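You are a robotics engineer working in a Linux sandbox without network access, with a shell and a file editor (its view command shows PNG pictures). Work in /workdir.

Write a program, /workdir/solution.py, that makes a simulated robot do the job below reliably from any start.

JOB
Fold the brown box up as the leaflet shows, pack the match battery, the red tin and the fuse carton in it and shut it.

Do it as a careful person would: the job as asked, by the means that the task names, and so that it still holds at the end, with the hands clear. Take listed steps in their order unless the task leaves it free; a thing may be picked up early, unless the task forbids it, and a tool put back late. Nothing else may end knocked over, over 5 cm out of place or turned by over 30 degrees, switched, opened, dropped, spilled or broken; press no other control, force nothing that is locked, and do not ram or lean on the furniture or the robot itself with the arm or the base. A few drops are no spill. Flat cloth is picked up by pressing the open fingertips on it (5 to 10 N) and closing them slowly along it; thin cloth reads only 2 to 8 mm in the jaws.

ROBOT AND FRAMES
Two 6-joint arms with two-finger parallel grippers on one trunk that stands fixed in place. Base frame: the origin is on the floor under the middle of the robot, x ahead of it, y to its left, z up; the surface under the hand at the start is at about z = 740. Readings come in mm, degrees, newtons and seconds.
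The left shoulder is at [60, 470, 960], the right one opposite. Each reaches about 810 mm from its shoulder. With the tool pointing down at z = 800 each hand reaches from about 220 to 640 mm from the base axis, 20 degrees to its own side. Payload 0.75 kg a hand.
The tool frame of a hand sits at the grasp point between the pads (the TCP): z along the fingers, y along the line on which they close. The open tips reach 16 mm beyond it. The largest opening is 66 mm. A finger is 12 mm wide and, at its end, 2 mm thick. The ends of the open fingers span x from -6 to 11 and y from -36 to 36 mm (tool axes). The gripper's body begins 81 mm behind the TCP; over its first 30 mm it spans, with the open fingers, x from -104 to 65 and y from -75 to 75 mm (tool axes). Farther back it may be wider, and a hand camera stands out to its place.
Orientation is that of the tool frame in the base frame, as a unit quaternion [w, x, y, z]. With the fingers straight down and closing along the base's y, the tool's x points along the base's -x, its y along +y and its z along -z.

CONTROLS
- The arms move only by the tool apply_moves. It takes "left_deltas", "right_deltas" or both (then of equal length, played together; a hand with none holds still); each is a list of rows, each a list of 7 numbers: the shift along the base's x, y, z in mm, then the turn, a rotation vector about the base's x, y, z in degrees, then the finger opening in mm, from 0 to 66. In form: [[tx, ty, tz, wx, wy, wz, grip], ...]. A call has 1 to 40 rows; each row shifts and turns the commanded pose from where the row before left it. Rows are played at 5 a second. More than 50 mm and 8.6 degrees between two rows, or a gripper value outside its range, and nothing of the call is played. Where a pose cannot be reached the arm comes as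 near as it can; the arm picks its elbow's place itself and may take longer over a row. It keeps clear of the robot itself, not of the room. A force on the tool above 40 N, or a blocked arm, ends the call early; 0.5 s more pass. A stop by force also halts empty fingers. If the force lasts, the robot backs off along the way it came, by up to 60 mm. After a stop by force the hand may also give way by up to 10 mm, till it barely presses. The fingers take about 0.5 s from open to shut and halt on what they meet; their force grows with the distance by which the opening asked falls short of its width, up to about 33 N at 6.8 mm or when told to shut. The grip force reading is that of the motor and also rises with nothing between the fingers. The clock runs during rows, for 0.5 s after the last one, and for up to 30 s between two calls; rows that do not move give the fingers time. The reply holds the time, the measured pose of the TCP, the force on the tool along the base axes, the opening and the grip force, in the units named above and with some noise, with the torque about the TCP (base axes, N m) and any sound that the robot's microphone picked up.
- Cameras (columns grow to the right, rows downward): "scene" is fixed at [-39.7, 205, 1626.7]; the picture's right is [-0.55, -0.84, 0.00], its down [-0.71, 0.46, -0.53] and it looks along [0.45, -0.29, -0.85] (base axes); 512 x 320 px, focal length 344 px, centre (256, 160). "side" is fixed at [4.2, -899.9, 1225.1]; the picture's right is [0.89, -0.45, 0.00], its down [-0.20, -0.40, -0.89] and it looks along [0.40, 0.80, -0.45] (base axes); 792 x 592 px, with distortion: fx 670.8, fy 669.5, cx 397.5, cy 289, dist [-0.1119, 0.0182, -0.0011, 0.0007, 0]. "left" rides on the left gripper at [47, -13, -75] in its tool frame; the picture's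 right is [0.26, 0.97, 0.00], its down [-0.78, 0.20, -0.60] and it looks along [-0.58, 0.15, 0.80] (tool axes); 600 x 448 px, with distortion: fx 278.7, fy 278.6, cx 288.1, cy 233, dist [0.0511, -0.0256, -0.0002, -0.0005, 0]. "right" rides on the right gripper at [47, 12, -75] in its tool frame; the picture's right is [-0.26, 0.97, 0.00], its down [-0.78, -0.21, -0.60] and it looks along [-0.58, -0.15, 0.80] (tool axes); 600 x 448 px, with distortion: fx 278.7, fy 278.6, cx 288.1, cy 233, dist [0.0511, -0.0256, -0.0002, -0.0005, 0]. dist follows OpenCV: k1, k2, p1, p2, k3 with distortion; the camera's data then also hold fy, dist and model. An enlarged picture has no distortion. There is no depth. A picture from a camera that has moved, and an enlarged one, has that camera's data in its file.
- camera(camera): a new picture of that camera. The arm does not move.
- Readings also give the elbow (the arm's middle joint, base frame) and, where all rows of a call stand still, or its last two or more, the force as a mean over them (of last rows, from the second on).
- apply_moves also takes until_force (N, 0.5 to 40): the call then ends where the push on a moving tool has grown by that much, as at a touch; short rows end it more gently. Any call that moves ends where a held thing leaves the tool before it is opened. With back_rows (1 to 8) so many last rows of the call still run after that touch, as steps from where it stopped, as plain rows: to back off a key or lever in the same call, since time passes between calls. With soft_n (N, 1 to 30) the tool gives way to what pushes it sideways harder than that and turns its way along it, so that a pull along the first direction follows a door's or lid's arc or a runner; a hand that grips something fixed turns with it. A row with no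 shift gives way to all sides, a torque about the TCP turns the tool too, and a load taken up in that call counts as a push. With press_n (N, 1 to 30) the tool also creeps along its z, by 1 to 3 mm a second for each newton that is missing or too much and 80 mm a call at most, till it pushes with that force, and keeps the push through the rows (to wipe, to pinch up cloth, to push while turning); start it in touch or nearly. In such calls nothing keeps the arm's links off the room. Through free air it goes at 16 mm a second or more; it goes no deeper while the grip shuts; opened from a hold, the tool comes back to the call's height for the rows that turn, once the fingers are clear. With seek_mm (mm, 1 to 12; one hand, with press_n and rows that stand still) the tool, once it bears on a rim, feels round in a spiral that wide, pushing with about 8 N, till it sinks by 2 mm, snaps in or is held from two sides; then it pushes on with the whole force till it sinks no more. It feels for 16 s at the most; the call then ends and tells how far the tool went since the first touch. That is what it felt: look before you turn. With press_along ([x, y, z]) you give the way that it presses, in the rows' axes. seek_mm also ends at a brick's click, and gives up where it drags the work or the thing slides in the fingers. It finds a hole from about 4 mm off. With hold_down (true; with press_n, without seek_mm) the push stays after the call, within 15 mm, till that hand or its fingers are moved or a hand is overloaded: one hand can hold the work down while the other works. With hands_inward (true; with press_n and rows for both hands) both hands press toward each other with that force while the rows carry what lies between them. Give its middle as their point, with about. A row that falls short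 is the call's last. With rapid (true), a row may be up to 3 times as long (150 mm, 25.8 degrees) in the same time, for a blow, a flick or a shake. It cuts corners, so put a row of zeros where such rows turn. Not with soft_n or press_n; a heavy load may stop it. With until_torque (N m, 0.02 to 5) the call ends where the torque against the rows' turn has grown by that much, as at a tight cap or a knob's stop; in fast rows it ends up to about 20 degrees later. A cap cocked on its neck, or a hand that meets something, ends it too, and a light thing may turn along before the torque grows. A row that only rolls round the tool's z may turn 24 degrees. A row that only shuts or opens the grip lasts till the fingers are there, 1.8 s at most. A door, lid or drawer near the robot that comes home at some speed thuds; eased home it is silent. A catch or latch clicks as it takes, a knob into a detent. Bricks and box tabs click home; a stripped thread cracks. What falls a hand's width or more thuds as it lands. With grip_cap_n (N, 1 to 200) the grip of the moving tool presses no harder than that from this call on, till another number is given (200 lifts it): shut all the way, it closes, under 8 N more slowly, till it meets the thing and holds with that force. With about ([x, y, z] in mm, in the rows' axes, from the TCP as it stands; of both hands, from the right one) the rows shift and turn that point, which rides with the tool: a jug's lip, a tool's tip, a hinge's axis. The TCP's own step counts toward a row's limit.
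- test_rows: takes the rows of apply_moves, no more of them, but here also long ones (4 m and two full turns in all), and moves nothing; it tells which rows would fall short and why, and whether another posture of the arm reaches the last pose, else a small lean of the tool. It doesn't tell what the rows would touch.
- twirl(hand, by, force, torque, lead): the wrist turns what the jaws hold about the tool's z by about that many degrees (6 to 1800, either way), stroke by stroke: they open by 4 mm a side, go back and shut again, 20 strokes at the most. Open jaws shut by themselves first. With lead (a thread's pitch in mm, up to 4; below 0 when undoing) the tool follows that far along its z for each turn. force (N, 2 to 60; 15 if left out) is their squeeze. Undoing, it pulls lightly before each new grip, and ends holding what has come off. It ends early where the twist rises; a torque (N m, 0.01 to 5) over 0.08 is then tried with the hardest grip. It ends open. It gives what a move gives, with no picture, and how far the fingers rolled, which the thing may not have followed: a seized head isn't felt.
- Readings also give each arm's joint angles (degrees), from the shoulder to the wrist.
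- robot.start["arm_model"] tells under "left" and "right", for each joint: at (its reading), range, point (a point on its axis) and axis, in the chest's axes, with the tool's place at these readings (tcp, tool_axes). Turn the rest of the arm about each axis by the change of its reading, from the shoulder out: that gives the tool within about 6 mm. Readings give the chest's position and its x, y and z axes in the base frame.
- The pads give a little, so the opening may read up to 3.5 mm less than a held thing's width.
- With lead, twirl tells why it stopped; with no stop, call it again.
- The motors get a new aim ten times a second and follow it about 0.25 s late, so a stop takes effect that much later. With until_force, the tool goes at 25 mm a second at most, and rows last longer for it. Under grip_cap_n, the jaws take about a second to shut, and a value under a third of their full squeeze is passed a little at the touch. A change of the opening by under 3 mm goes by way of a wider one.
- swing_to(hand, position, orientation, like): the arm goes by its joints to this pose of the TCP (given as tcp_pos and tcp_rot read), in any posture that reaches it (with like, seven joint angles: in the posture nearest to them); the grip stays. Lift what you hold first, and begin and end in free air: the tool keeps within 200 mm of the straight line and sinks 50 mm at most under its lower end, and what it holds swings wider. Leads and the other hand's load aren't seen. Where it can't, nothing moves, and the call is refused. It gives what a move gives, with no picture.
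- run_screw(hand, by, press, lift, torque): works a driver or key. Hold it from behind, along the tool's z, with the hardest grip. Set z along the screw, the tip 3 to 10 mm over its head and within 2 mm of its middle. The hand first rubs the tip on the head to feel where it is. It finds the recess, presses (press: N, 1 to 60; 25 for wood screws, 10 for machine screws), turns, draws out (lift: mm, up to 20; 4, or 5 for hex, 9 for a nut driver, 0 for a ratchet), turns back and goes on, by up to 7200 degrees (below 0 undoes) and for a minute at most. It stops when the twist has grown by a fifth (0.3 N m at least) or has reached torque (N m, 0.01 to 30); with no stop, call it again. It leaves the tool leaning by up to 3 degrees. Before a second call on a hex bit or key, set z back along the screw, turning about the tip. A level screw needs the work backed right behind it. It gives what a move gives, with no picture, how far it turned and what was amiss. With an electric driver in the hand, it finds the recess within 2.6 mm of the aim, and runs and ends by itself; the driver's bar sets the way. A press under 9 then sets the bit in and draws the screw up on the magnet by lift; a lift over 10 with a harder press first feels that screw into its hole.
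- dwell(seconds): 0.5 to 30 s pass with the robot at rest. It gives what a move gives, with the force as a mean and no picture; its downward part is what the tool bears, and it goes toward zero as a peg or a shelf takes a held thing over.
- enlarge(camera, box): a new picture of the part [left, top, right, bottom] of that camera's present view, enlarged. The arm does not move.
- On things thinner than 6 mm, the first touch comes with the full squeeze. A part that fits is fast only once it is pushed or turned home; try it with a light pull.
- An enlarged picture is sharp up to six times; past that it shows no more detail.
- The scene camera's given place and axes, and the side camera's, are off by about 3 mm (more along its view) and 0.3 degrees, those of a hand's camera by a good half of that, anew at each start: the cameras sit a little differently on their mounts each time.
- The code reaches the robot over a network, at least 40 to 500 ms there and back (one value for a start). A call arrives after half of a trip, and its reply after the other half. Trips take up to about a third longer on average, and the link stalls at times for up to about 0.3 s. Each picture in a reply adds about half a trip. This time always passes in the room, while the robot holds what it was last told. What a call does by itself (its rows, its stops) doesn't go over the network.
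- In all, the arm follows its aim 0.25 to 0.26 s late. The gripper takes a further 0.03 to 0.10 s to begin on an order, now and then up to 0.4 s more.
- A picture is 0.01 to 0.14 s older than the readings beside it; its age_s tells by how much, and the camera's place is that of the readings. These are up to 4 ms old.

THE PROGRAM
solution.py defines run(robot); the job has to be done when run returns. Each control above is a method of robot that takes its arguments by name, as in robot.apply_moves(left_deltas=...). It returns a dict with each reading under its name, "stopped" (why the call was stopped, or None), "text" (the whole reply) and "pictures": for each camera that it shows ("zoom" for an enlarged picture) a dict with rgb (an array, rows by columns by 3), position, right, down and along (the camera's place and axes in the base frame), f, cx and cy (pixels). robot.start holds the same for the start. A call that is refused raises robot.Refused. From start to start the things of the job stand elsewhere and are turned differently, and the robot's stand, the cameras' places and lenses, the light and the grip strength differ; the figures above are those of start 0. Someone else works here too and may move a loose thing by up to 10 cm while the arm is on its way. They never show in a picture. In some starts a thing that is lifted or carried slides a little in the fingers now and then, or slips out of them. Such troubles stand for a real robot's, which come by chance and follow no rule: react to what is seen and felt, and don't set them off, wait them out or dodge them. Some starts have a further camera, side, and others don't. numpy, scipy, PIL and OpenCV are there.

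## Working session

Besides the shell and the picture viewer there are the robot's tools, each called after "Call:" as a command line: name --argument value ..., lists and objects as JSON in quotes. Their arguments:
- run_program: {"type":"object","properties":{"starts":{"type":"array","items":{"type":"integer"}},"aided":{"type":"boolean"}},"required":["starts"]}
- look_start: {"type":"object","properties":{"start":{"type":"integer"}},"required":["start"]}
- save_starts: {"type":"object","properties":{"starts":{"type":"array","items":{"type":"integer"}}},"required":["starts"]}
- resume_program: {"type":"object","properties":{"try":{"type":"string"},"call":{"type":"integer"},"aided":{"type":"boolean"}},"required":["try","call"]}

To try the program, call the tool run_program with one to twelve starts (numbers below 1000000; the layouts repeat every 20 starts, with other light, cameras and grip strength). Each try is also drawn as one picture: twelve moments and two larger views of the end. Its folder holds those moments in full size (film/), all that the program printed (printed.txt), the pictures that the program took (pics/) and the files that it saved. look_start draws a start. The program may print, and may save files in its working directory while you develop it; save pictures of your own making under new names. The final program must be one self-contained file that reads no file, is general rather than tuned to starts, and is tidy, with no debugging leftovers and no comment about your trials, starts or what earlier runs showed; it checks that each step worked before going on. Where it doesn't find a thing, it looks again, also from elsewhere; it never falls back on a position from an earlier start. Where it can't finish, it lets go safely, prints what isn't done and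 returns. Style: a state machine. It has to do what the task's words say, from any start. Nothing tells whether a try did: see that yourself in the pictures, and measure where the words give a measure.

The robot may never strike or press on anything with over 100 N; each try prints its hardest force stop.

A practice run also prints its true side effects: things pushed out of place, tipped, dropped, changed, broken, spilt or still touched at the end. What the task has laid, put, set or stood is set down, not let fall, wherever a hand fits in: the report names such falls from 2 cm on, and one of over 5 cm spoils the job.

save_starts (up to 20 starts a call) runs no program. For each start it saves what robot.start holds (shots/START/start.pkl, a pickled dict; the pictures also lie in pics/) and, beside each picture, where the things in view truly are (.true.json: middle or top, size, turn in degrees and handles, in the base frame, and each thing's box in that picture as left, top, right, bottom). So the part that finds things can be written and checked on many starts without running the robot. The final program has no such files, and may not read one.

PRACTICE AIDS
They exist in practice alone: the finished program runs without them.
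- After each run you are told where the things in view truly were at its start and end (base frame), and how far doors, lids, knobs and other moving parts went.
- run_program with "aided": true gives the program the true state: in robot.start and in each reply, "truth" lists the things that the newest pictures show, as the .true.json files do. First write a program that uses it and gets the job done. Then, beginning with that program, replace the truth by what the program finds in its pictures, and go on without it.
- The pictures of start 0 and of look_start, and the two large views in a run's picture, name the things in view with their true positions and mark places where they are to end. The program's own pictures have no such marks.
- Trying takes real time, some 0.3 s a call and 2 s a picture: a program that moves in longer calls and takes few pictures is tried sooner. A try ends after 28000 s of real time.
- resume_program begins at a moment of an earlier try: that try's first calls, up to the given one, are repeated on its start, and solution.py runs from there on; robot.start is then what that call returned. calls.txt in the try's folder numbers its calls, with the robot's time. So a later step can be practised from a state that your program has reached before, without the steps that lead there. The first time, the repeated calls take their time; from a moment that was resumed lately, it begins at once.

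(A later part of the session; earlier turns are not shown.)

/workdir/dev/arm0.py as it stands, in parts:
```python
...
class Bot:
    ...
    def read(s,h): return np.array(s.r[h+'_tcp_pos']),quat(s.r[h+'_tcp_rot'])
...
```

View /workdir/my/a.png

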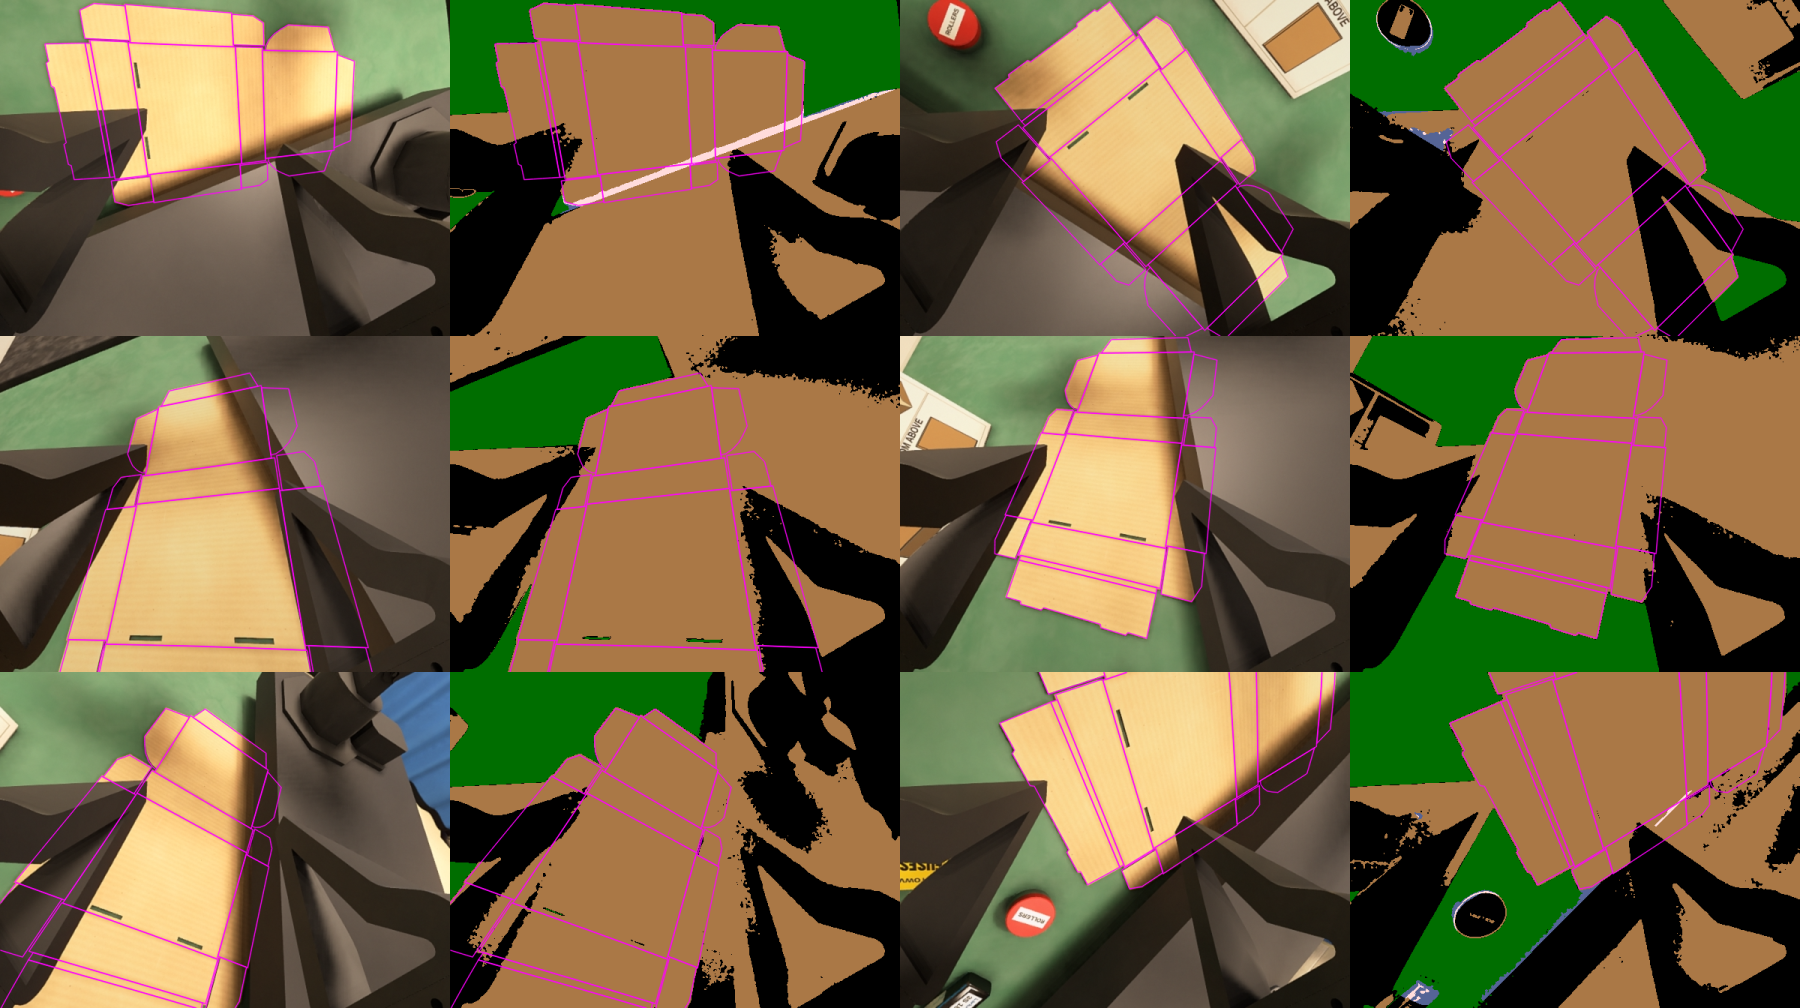

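```bash
cd /workdir; sed -n 1,52p src/e_fold.py; grep -n -A42 "===== .* FRONT" runs/094_start55/dbg.txt | head -60 | cut -c1-170; grep -n -A36 "===== .* FRONT" runs/094_start60/dbg.txt | head -40 | cut -c1-170
```

```text
# ---------------------------------------------------------------- folding

FRONT = ("front", "top", "inner")
LYING = 30.0      # below this angle only friction can lift a panel's edge


class Crease:
    """One hand at a panel whose parent lies flat on the table.

    The inner fingertip stands in the crease and holds the parent down, while the hand rolls
    about it and the outer finger takes the panel's edge along. The card springs back after
    each roll, but less far, so that the next bite is deeper.
    """

    # To press a panel over: its angle, the opening and the hand's roll.
    WAY_DOWN = [(137, 28, 40), (144, 22, 38), (151, 22, 29), (158, 22, 21), (165, 22, 13), (172, 22, 5),
                (175, 22, 2)]

    def __init__(self, hand, box, name, along=0.0):
        panel = PANELS[name]
        self.hand, self.length = hand, panel.length
        self.out = box.way(*panel.outward)
        self.axis = np.cross(Z, self.out)
        self.line = box.at(*panel.pivot, CARD) + along * self.axis
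        self.straight = hand.easiest(self.line + self.out * self.length / 2, upright(self.axis))
        self.side = np.sign(self.straight[:, 1] @ self.out)
        self.table = box.centre[2]

    def turn(self, roll):
        return turn_by(-roll * self.axis) @ self.straight

    def inner(self, gap):
        return TIP - self.side * (gap / 2 + 2) * Y

    def outer(self, gap):
        return TIP + self.side * gap / 2 * Y

    @property
    def anchor(self):
        return self.hand.at(self.inner(self.hand.gap))

    def roll(self, angle, press, drag=0, twist=0, grip=None, swing=2, **options):
        goal = Goal(self.anchor, self.turn(angle), grip, -press * Z - drag * self.out,
                    -twist * self.axis, self.inner(self.hand.gap))
        done = self.hand.bear(goal, swing=swing, **options)
        self.note("roll")  #D
        return done

    def spread(self, gap, press, **options):
        """Open or close the fingers while the inner tip stays where it stands."""
        count = int(np.ceil(abs(gap - self.hand.gap) / 9))
182:===== 300 470.8 FRONT
183-   agree 63 1 1 mm 0.7
184-304 477.5   pinched in [-2.4 16.6] out [ 1.5 16.6] phi 0 F [2. 2. 3.] g 1.9 24.7 ns:89 | 375 -236 2
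185-305 481.5 R hauled [-96.6  -1.8  19.6] F [ -2. -11.   7.] g 1.9 24.8  | 375 -1 -6
186-306 482.2 R hauled [-103.6    0.5   19.6] F [-1. -5.  1.] g 1.7 25.4  | 369 4 -5
187-308 484.8   left in [-23.2  70.9] out [23. 71.] phi 0 F [-0. -0. -5.] g 44.5 0.0 ns:81 | 368 3 -5
188-   agree 727 7 10 mm 0.3
189-318 498.3 LOOK 15 fs:77 ns:82 ffe:85 nfe:86 fbe:85 nbe:87 inner:41 | 366.0 2.5 -4.3   TRUE fs:77 fbe:84 ffe:84 ns:81 inner:39 nbe:83 nfe:84 | 368 3 -5
190-   agree 117 2 0 mm 0.2
191-322 504.3 R pressed [ -1.2 -36.7   5.8] F [-2. -4. 21.] g 18.0 0.0  | 368 3 -5
192-325 508.2 L behind [ 52.6 183.2  17. ] F [-6.  2.  3.] g 0.1 19.6  | 368 3 -5
193-327 512.1 L up [ 54.4 147.   37.3] F [-1.  4. -6.] g 0.1 19.8 front:16 top:8 inner:61 | 368 3 -5
194-     plan [18.  9. 71.] [ 52.  139.4  45.5]
195-328 514.0 L up [ 54.5 115.3  64. ] F [-4.  6.  4.] g 32.3 0.1 front:52 inner:64 | 369 3 -5
196-     plan [38.  9. 81.] [ 52.  116.5  59.2]
197-329 516.4 L up [53.7 91.8 72.3] F [-0.  3. -1.] g 65.9 0.1 front:71 inner:61 nfe:85 | 369 3 -5
198-     plan [59.  9. 81.] [52.  94.2 66.1]
199-330 517.7 L behind the front [51.4 91.9 70.5] F [2. 1. 7.] g 66.1 0.2 inner:65 | 369 3 -5
200-331 518.9 L roll [46.9 72.7 76.8] F [-2.  2.  4.] g 46.1 0.1 front:85 ffe:88 top:6 inner:54 nfe:88 | 369 3 -5
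201-     plan ((69, 7, 72), 38, 0, 3) [52.  77.9 75.4]
202-332 520.2 L roll [45.9 63.2 69.2] F [1. 1. 1.] g 48.6 1.2 front:88 ffe:91 top:9 inner:69 | 369 3 -5
203-     plan ((76, 6, 73), 38, 0, 2) [52.  66.8 74.9]
204-333 521.4 L roll [46.  57.4 66.8] F [-1.  5.  3.] g 48.5 0.9 front:92 ffe:98 nfe:101 | 369 3 -5
205-     plan ((80, 6, 77), 38, 0, 1.5) [52.  59.8 71.2]
206-334 522.6 L roll [47.  55.8 62.8] F [-9.  9. 16.] g 46.0 1.3 top:11 inner:75 | 369 3 -5
207-     plan ((81, 9, 91), 33, 5, 0) [52.  56.1 59.6]
208-335 523.8 L roll [49.1 52.8 60.3] F [-13.  12.  25.] g 44.8 3.0 fs:78 inner:78 | 369 3 -5
209-     plan ((82, 12, 104), 25, 8, 0) [52.  55.9 48.4]
210-336 525.5 L roll [49.7 52.4 58. ] F [-7. 11. 34.] g 43.3 6.8 top:14 inner:81 | 369 3 -5
211-     plan ((83, 14, 114), 16, 12, 0) [52.  57.8 40.2]
212-   >> 337 stopped in row 3 (left hand): the force on the tool passed its limit at 46 N (the readings are from after the stop); the commanded pose is now the measured 
213-337 526.5 L roll [52.1 54.9 58.4] F [ 1. -1.  2.] g 37.7 6.3 fs:80 top:7 inner:91 nfe:98 | 370 1 -5
214-     plan ((85, 16, 120), 14, 12, 1) [52.  58.9 34.4]
215-338 527.7 L roll [60.2 56.1 57.1] F [-13.  13.  31.] g 29.0 4.0 top:12 inner:89 | 373 -2 -6
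216-     plan ((87, 24, 123), 14, 11, 1) [52.  62.1 27.5]
217-339 529.4 L roll [60.8 60.2 48.3] F [-6.  7. 27.] g 21.3 7.3 fs:84 front:90 ffe:90 ns:84 inner:118 nfe:91 | 373 -4 -6
218-     plan ((89, 35, 124), 14, 9, 1) [52.  67.  21.4]
219-340 530.6 L roll [60.8 61.7 44.8] F [-7.  7. 25.] g 19.1 20.0 top:21 | 373 -4 -6
220-     plan ((90, 47, 123), 14, 7, 1) [52.  72.9 17.5]
221-341 531.8 L roll [60.7 63.6 42.2] F [-5.  5. 22.] g 16.9 23.5 fs:85 top:29 ns:86 | 373 -4 -6
222-     plan ((90, 58, 122), 14, 6, 0) [52.  79.1 15.6]
223-342 533.0 L rolled [60.8 72.8 40.1] F [-5.  4. 17.] g 15.2 18.7 top:32 inner:122 | 373 -4 -6
224-   agree 368 1 6 mm 0.2
--
226:===== 352 548.2 FRONT
227-   agree 802 6 8 mm 0.3
228-362 562.6 LOOK 17 fs:79 ns:82 ffe:85 nfe:85 fbe:84 nbe:87 front:51 top:30 inner:67 | 374.1 -5.7 -6.5   TRUE fs:78 front:52 fbe:83 ffe:84 top:24 ns:81 inner:72 nbe:83 
229-   agree 121 1 1 mm 0.2
230-366 568.6 R pressed [ -0.8 -35.6   5.7] F [-0. -1. 18.] g 18.2 0.0  | 376 -5 -7
231-368 571.6 L behind [ 53. 108.  78.] F [-6.  2.  1.] g 0.0 19.4  | 376 -5 -7
232-370 574.4 L up [52.  98.7 62.7] F [-6.  5.  1.] g 0.0 19.8 inner:77 | 376 -5 -7
233-     plan [55.  9. 88.] [52.  97.3 62.9]
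234-371 575.8 L up [50.  92.4 62.6] F [ 5. -4. -2.] g 33.4 0.0 front:45 top:27 inner:85 | 376 -5 -7
235-     plan [57.  9. 88.] [52.  95.  63.3]
236-372 577.4 L up [51.2 90.8 64.2] F [ 7. -4. -1.] g 65.7 0.2 ffe:78 | 376 -5 -7
237-     plan [59.  9. 88.] [52.  92.7 63.6]
238-373 579.2 L behind the front [50.9 95.2 62.9] F [-1. -0.  4.] g 65.7 0.1 ffe:77 | 376 -5 -7
239-374 580.5 L roll [51.9 76.2 77.5] F [-6.  4.  3.] g 46.1 0.6 fs:76 front:72 ffe:85 top:24 inner:71 | 376 -5 -7
240-     plan ((69, 7, 72), 38, 0, 3) [52.  77.9 75.4]
241-375 581.7 L roll [50.4 67.6 67.2] F [ 1.  1. -1.] g 47.9 1.6 ffe:90 inner:72 | 376 -5 -7
172:===== 299 507.4 FRONT
173-   agree 66 1 0 mm 0.6
174-303 514.8   pinched in [-3.5 17.5] out [ 0.4 17.5] phi 0 F [0. 1. 4.] g 1.9 33.3 ns:90 | 376 -237 0
175-304 518.7 R hauled [-95.7  -1.5  20.6] F [ -2. -11.   9.] g 1.9 32.7  | 377 0 -5
176-306 520.5 R hauled [-98.5   0.6  20.5] F [6. 7. 5.] g 1.9 33.0  | 374 3 -4
177-308 523.2   left in [-27.2  76.9] out [19.  76.2] phi -1 F [-0. -0. -4.] g 44.3 0.1 ns:83 | 373 5 -4
178-   agree 736 3 8 mm 0.3
179-318 537.4 LOOK 15 fs:79 ns:84 ffe:87 nfe:86 fbe:85 nbe:88 inner:45 | 369.6 3.4 -4.4   TRUE fs:78 ns:83 inner:42 ffe:84 nfe:83 fbe:84 nbe:84 | 373 5 -4
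180-   agree 132 1 0 mm 0.2
181-322 543.9 R pressed [  1.1 -35.2   6.1] F [ 3.  3. 14.] g 17.7 0.0  | 373 5 -4
182-324 547.1 L behind [ 51.2 180.2  19.4] F [-4.  1.  4.] g 0.0 24.0  | 373 5 -4
183-326 551.1 L up [ 52.3 144.9  39.2] F [-0.  4. -6.] g 0.0 23.9 front:15 top:8 inner:67 | 373 5 -4
184-     plan [18.  9. 71.] [ 52.  139.4  45.5]
185-327 553.0 L up [ 54.1 115.7  62.1] F [-5.  6.  4.] g 33.1 0.1 front:42 top:10 inner:75 | 373 4 -4
186-     plan [38.  9. 81.] [ 52.  116.5  59.2]
187-328 555.0 L up [54.5 90.5 71.5] F [-1.  3. -1.] g 65.8 0.1 front:63 inner:73 | 373 4 -4
188-     plan [59.  9. 81.] [52.  94.2 66.1]
189-329 556.6 L behind the front [54.3 94.2 68.8] F [2. 1. 6.] g 65.9 0.1 front:58 inner:77 | 373 4 -4
190-330 557.9 L roll [49.3 73.6 76.7] F [-1.  4.  4.] g 46.8 2.5 front:74 ns:81 top:6 inner:68 ffe:85 nfe:86 | 373 4 -4
191-     plan ((69, 7, 72), 38, 0, 3) [52.  77.9 75.4]
192-331 559.2 L roll [48.6 65.6 67.6] F [ 2.  1. -0.] g 47.8 1.4 front:76 top:9 inner:82 | 373 4 -4
193-     plan ((76, 6, 73), 38, 0, 2) [52.  66.8 74.9]
194-332 560.5 L roll [48.9 58.1 63.7] F [ 3.  0. -0.] g 47.7 0.4 front:82 ffe:88 nfe:88 | 373 4 -4
195-     plan ((80, 6, 77), 38, 0, 1.5) [52.  59.8 71.2]
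196-   >> 333 stopped in row 3 (left hand): the held thing left the tool; the commanded pose is now the measured one
197-334 563.4 L roll [49.  53.9 58.9] F [-0. -1.  4.] g 45.6 1.5 front:86 inner:88 | 373 4 -4
198-     plan ((81, 9, 91), 33, 5, 0) [52.  56.1 59.6]
199-335 564.6 L roll [49.  52.  54.8] F [-5.  2.  9.] g 44.5 3.0 front:89 inner:92 ffe:91 | 373 5 -4
200-     plan ((82, 12, 104), 25, 8, 0) [52.  55.9 48.4]
201-336 565.9 L roll [49.  55.1 43.1] F [-1. -2. 10.] g 41.9 2.6 fs:82 inner:110 ffe:90 nfe:90 | 373 5 -4
202-     plan ((83, 14, 114), 16, 12, 0) [52.  57.8 40.2]
203-337 567.7 L roll [48.9 56.6 39.2] F [-2.  1. 12.] g 37.9 3.0 ns:83 top:14 inner:113 | 373 5 -4
204-     plan ((85, 16, 120), 14, 12, 1) [52.  58.9 34.4]
205-338 569.5 L roll [49.6 60.5 33.7] F [-7.  4. 15.] g 30.0 12.0 fs:85 top:24 inner:116 | 374 4 -4
206-     plan ((87, 24, 123), 14, 11, 1) [52.  62.1 27.5]
207-339 571.0 L roll [50.8 64.8 28.7] F [-7.  5. 16.] g 22.8 18.4 ns:86 top:35 | 375 4 -4
208-     plan ((89, 35, 124), 14, 9, 1) [52.  67.  21.4]
```

```bash
cd /workdir; cat my/base.py; cat > my/cast.py <<'E'
exec(open('/workdir/my/base.py').read())
import json
seen={}
for d in sorted(glob.glob('runs/09[0-9]*'))+sorted(glob.glob('shots/*')):
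    n=d.split('start')[-1].split('/')[-1]
    if n in seen: continue
    seen[n]=1; out=[]
    for cam in('left','right','scene','side'):
        fs=sorted(glob.glob(f'{d}/pics/*_{cam}.png'))[:6]
        if not fs: continue
        M=[];C=[]
        for f in fs:
            im=cv2.imread(f)[...,::-1].astype(float); r,g,b=np.moveaxis(im,2,0)
            mat=(g-r>.025*(g+r)+3.5)&(g>1.1*b)
            if mat.sum()>2000: M.append([np.median(r[mat]/g[mat]),np.median(b[mat]/g[mat]),np.median(g[mat])])
        if M: M=np.array(M); out.append('%s %.2f %.2f (%.2f) %3.0f'%(cam,*np.median(M,0)[:2],np.ptp(M[:,0]),np.median(M[:,2])))
    print('%5s'%n,' | '.join(out))
E
python3 my/cast.py
```

```text
import pickle,sys,time,glob,json
exec(''.join(open(f'/workdir/src/{f}').read() for f in('a_geom.py','b_blank.py','c_arm.py','d_sight.py')))
np.set_printoptions(precision=2,suppress=True,linewidth=200)
class FakeRobot:
    def __init__(s,start): s.start=start
def box_of(truth):
    T={t['name']:t for t in truth}; t=T['brown box']
    return Box(vec(*t['centre'][:2],740),t['yaw']%360-180)
def truth_of(k):
    T={}
    for f in glob.glob(f'/workdir/shots/{k}/pics/*.true.json'):
        d=json.load(open(f)); d=d if isinstance(d,list) else d.get('things',d)
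        for t in d: T[t['name']]=t
    return T
   38 left 0.80 0.71 (0.00) 134 | right 0.81 0.73 (0.02) 155
   41 left 0.75 0.74 (0.03) 143 | right 0.77 0.76 (0.02) 144 | scene 0.80 0.74 (0.00) 102 | side 0.75 0.75 (0.01) 126
   42 left 0.77 0.71 (0.03) 154 | right 0.81 0.68 (0.03) 146 | scene 0.75 0.71 (0.00) 153 | side 0.81 0.68 (0.01) 132
   43 left 0.78 0.66 (0.04) 128 | right 0.78 0.67 (0.03) 134 | scene 0.80 0.70 (0.00) 151 | side 0.76 0.68 (0.00) 157
   44 left 0.80 0.69 (0.03) 142 | right 0.80 0.70 (0.02) 120 | scene 0.80 0.69 (0.01) 123 | side 0.78 0.68 (0.00) 123
   50 left 0.84 0.70 (0.02) 143 | right 0.75 0.73 (0.02) 142 | scene 0.73 0.73 (0.00) 139 | side 0.80 0.71 (0.00) 131
   56 left 0.80 0.68 (0.03) 143 | right 0.81 0.68 (0.01) 147 | scene 0.77 0.68 (0.00) 135 | side 0.75 0.69 (0.01) 123
   45 left 0.73 0.70 (0.02) 124 | right 0.77 0.66 (0.02) 128 | scene 0.70 0.69 (0.00) 118 | side 0.76 0.66 (0.00) 135
   46 left 0.76 0.71 (0.02) 132 | right 0.78 0.69 (0.02) 148 | scene 0.80 0.67 (0.00) 148 | side 0.78 0.69 (0.00) 142
   47 left 0.76 0.66 (0.01) 109 | right 0.74 0.67 (0.02) 118 | scene 0.70 0.68 (0.00) 118 | side 0.74 0.66 (0.00) 119
   48 left 0.76 0.74 (0.03) 131 | right 0.77 0.73 (0.03) 128 | scene 0.76 0.73 (0.00) 149 | side 0.78 0.73 (0.01) 114
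   49 left 0.81 0.67 (0.03) 142 | right 0.77 0.70 (0.02) 161 | scene 0.76 0.71 (0.00) 168 | side 0.78 0.72 (0.01) 134
   51 left 0.78 0.70 (0.03) 128 | right 0.77 0.69 (0.02) 137 | scene 0.75 0.71 (0.00) 162 | side 0.79 0.70 (0.00) 145
   52 left 0.77 0.67 (0.02) 112 | right 0.77 0.67 (0.02) 124 | scene 0.76 0.67 (0.00) 112 | side 0.75 0.67 (0.00) 127
   53 left 0.83 0.67 (0.01) 112 | right 0.80 0.68 (0.02) 120 | scene 0.77 0.70 (0.00) 107 | side 0.76 0.70 (0.00) 121
   54 left 0.79 0.67 (0.02) 141 | right 0.77 0.68 (0.02) 170 | scene 0.75 0.70 (0.00) 153 | side 0.77 0.69 (0.00) 148
   55 left 0.75 0.70 (0.01) 146 | right 0.75 0.68 (0.02) 140 | scene 0.73 0.71 (0.00) 131 | side 0.77 0.70 (0.00) 154
   57 left 0.79 0.69 (0.04) 136 | right 0.80 0.71 (0.03) 147 | scene 0.79 0.69 (0.00) 134 | side 0.79 0.73 (0.00) 125
   58 left 0.83 0.67 (0.04) 116 | right 0.78 0.68 (0.03) 124 | scene 0.75 0.69 (0.01) 123 | side 0.77 0.68 (0.00) 141
   59 left 0.77 0.68 (0.03) 138 | right 0.76 0.67 (0.02) 130 | scene 0.74 0.65 (0.00) 109 | side 0.81 0.66 (0.00) 111
   60 left 0.69 0.72 (0.03) 128 | right 0.73 0.71 (0.02) 124 | scene 0.77 0.68 (0.00) 132 | side 0.71 0.74 (0.00) 141
   67 left 0.75 0.70 (0.02) 136 | right 0.74 0.73 (0.03) 128 | scene 0.76 0.70 (0.00) 117 | side 0.75 0.73 (0.00) 168
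    0 left 0.79 0.67 (0.00)  94 | right 0.75 0.72 (0.00) 121 | scene 0.80 0.69 (0.00) 110 | side 0.77 0.70 (0.00) 138
    1 left 0.79 0.66 (0.00) 115 | right 0.81 0.68 (0.00) 138 | scene 0.82 0.68 (0.00) 124 | side 0.78 0.71 (0.00) 130
   10 left 0.83 0.65 (0.00) 118 | right 0.74 0.71 (0.00) 103 | scene 0.80 0.66 (0.00) 129 | side 0.78 0.68 (0.00) 105
 1000 left 0.75 0.66 (0.00)  98 | right 0.79 0.65 (0.00) 112 | scene 0.76 0.67 (0.00) 140 | side 0.76 0.68 (0.00) 164
 1001 left 0.77 0.67 (0.00) 108 | right 0.80 0.69 (0.00) 142 | scene 0.79 0.69 (0.00) 100 | side 0.80 0.68 (0.00) 122
 1002 left 0.74 0.68 (0.00)  97 | right 0.80 0.65 (0.00)  99 | scene 0.75 0.69 (0.00) 133 | side 0.74 0.72 (0.00) 110
 1003 left 0.77 0.65 (0.00) 114 | right 0.76 0.66 (0.00) 116 | scene 0.75 0.67 (0.00) 130 | side 0.73 0.66 (0.00) 117
 1004 left 0.76 0.67 (0.00) 126 | right 0.73 0.71 (0.00) 140 | scene 0.74 0.70 (0.00) 138 | side 0.75 0.71 (0.00) 137
 1005 left 0.80 0.68 (0.00) 126 | scene 0.79 0.70 (0.00) 154 | side 0.78 0.73 (0.00) 150
 1006 left 0.78 0.67 (0.00) 124 | right 0.77 0.70 (0.00) 129 | scene 0.77 0.69 (0.00) 139 | side 0.80 0.69 (0.00) 143
 1007 left 0.82 0.63 (0.00) 108 | right 0.75 0.67 (0.00) 129 | scene 0.75 0.68 (0.00) 149 | side 0.76 0.67 (0.00) 133
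 1008 left 0.78 0.69 (0.00) 132 | right 0.77 0.70 (0.00) 153 | scene 0.80 0.68 (0.00) 137 | side 0.79 0.69 (0.00) 127
 1009 left 0.78 0.67 (0.00) 117 | right 0.76 0.69 (0.00) 136 | scene 0.77 0.69 (0.00) 141 | side 0.75 0.71 (0.00) 123
 1010 left 0.72 0.73 (0.00) 154 | right 0.77 0.71 (0.00) 155 | scene 0.74 0.71 (0.00) 153 | side 0.79 0.72 (0.00) 143
 1011 left 0.80 0.68 (0.00) 109 | right 0.79 0.68 (0.00) 114 | scene 0.79 0.68 (0.00) 111 | side 0.81 0.68 (0.00)  95
 1012 left 0.74 0.69 (0.00) 116 | right 0.79 0.67 (0.00) 138 | scene 0.71 0.72 (0.00) 143 | side 0.77 0.68 (0.00) 130
 1014 left 0.80 0.67 (0.00) 113 | right 0.79 0.69 (0.00) 127 | scene 0.78 0.69 (0.00) 100 | side 0.79 0.70 (0.00) 163
 1015 left 0.77 0.66 (0.00) 112 | right 0.78 0.66 (0.00) 130 | scene 0.77 0.67 (0.00) 138 | side 0.72 0.70 (0.00) 151
 1016 left 0.73 0.72 (0.00) 109 | right 0.72 0.78 (0.00) 148 | scene 0.74 0.73 (0.00) 142 | side 0.80 0.72 (0.00) 123
 1017 left 0.74 0.68 (0.00) 115 | right 0.81 0.70 (0.00) 146 | scene 0.81 0.70 (0.00) 112 | side 0.77 0.69 (0.00) 140
 1018 left 0.79 0.65 (0.00) 109 | right 0.78 0.67 (0.00) 131 | scene 0.75 0.69 (0.00) 129 | side 0.81 0.71 (0.00) 135
 1019 left 0.77 0.67 (0.00) 107 | right 0.77 0.70 (0.00) 139 | scene 0.78 0.68 (0.00) 122 | side 0.77 0.69 (0.00) 123
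   11 left 0.71 0.73 (0.00) 116 | right 0.71 0.73 (0.00) 103 | scene 0.71 0.73 (0.00) 147 | side 0.74 0.72 (0.00) 109
   12 left 0.77 0.68 (0.00) 113 | right 0.76 0.68 (0.00)  89 | scene 0.74 0.70 (0.00) 123 | side 0.77 0.67 (0.00) 106
   13 left 0.74 0.69 (0.00) 110 | right 0.78 0.71 (0.00) 159 | scene 0.82 0.67 (0.00) 133 | side 0.82 0.67 (0.00) 126
   14 left 0.77 0.67 (0.00) 107 | right 0.80 0.65 (0.00) 115 | scene 0.79 0.69 (0.00) 130 | side 0.78 0.70 (0.00) 142
   15 left 0.71 0.74 (0.00) 111 | right 0.72 0.75 (0.00) 105 | scene 0.76 0.78 (0.00) 145 | side 0.73 0.80 (0.00) 125
   16 left 0.75 0.72 (0.00) 125 | right 0.78 0.74 (0.00) 173 | scene 0.80 0.72 (0.00) 151 | side 0.83 0.71 (0.00) 134
   17 left 0.79 0.68 (0.00) 121 | right 0.79 0.71 (0.00) 135 | scene 0.77 0.70 (0.00) 130 | side 0.79 0.71 (0.00) 134
   18 left 0.82 0.66 (0.00) 126 | right 0.79 0.66 (0.00) 101 | scene 0.76 0.68 (0.00) 143 | side 0.76 0.67 (0.00) 118
   19 left 0.76 0.69 (0.00) 132 | right 0.79 0.71 (0.00) 132 | scene 0.79 0.69 (0.00) 143 | side 0.90 0.64 (0.00) 135
    2 left 0.72 0.72 (0.00) 111 | right 0.74 0.72 (0.00) 129 | scene 0.76 0.73 (0.00) 124 | side 0.78 0.71 (0.00) 120
    3 left 0.77 0.68 (0.00) 123 | right 0.78 0.67 (0.00) 107 | scene 0.75 0.69 (0.00) 132 | side 0.80 0.68 (0.00) 122
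   33 left 0.75 0.70 (0.00) 137 | right 0.78 0.70 (0.00) 171 | scene 0.77 0.69 (0.00) 166 | side 0.77 0.67 (0.00) 132
    4 left 0.77 0.70 (0.00) 132 | right 0.80 0.72 (0.00) 137 | scene 0.77 0.73 (0.00) 148 | side 0.74 0.73 (0.00) 121
    5 left 0.79 0.67 (0.00) 128 | right 0.79 0.69 (0.00) 156 | scene 0.76 0.71 (0.00) 171 | side 0.79 0.67 (0.00) 138
    6 left 0.78 0.68 (0.00) 134 | right 0.81 0.71 (0.00) 179 | scene 0.79 0.70 (0.00) 140 | side 0.82 0.70 (0.00) 143
    7 left 0.73 0.69 (0.00) 109 | right 0.77 0.69 (0.00) 124 | scene 0.78 0.69 (0.00) 107 | side 0.77 0.70 (0.00) 132
    8 left 0.78 0.67 (0.00) 122 | right 0.79 0.67 (0.00) 148 | scene 0.77 0.69 (0.00) 154 | side 0.76 0.66 (0.00) 115
    9 left 0.78 0.70 (0.00) 126 | right 0.78 0.71 (0.00) 126 | scene 0.76 0.69 (0.00) 106 | side 0.78 0.69 (0.00) 136
```

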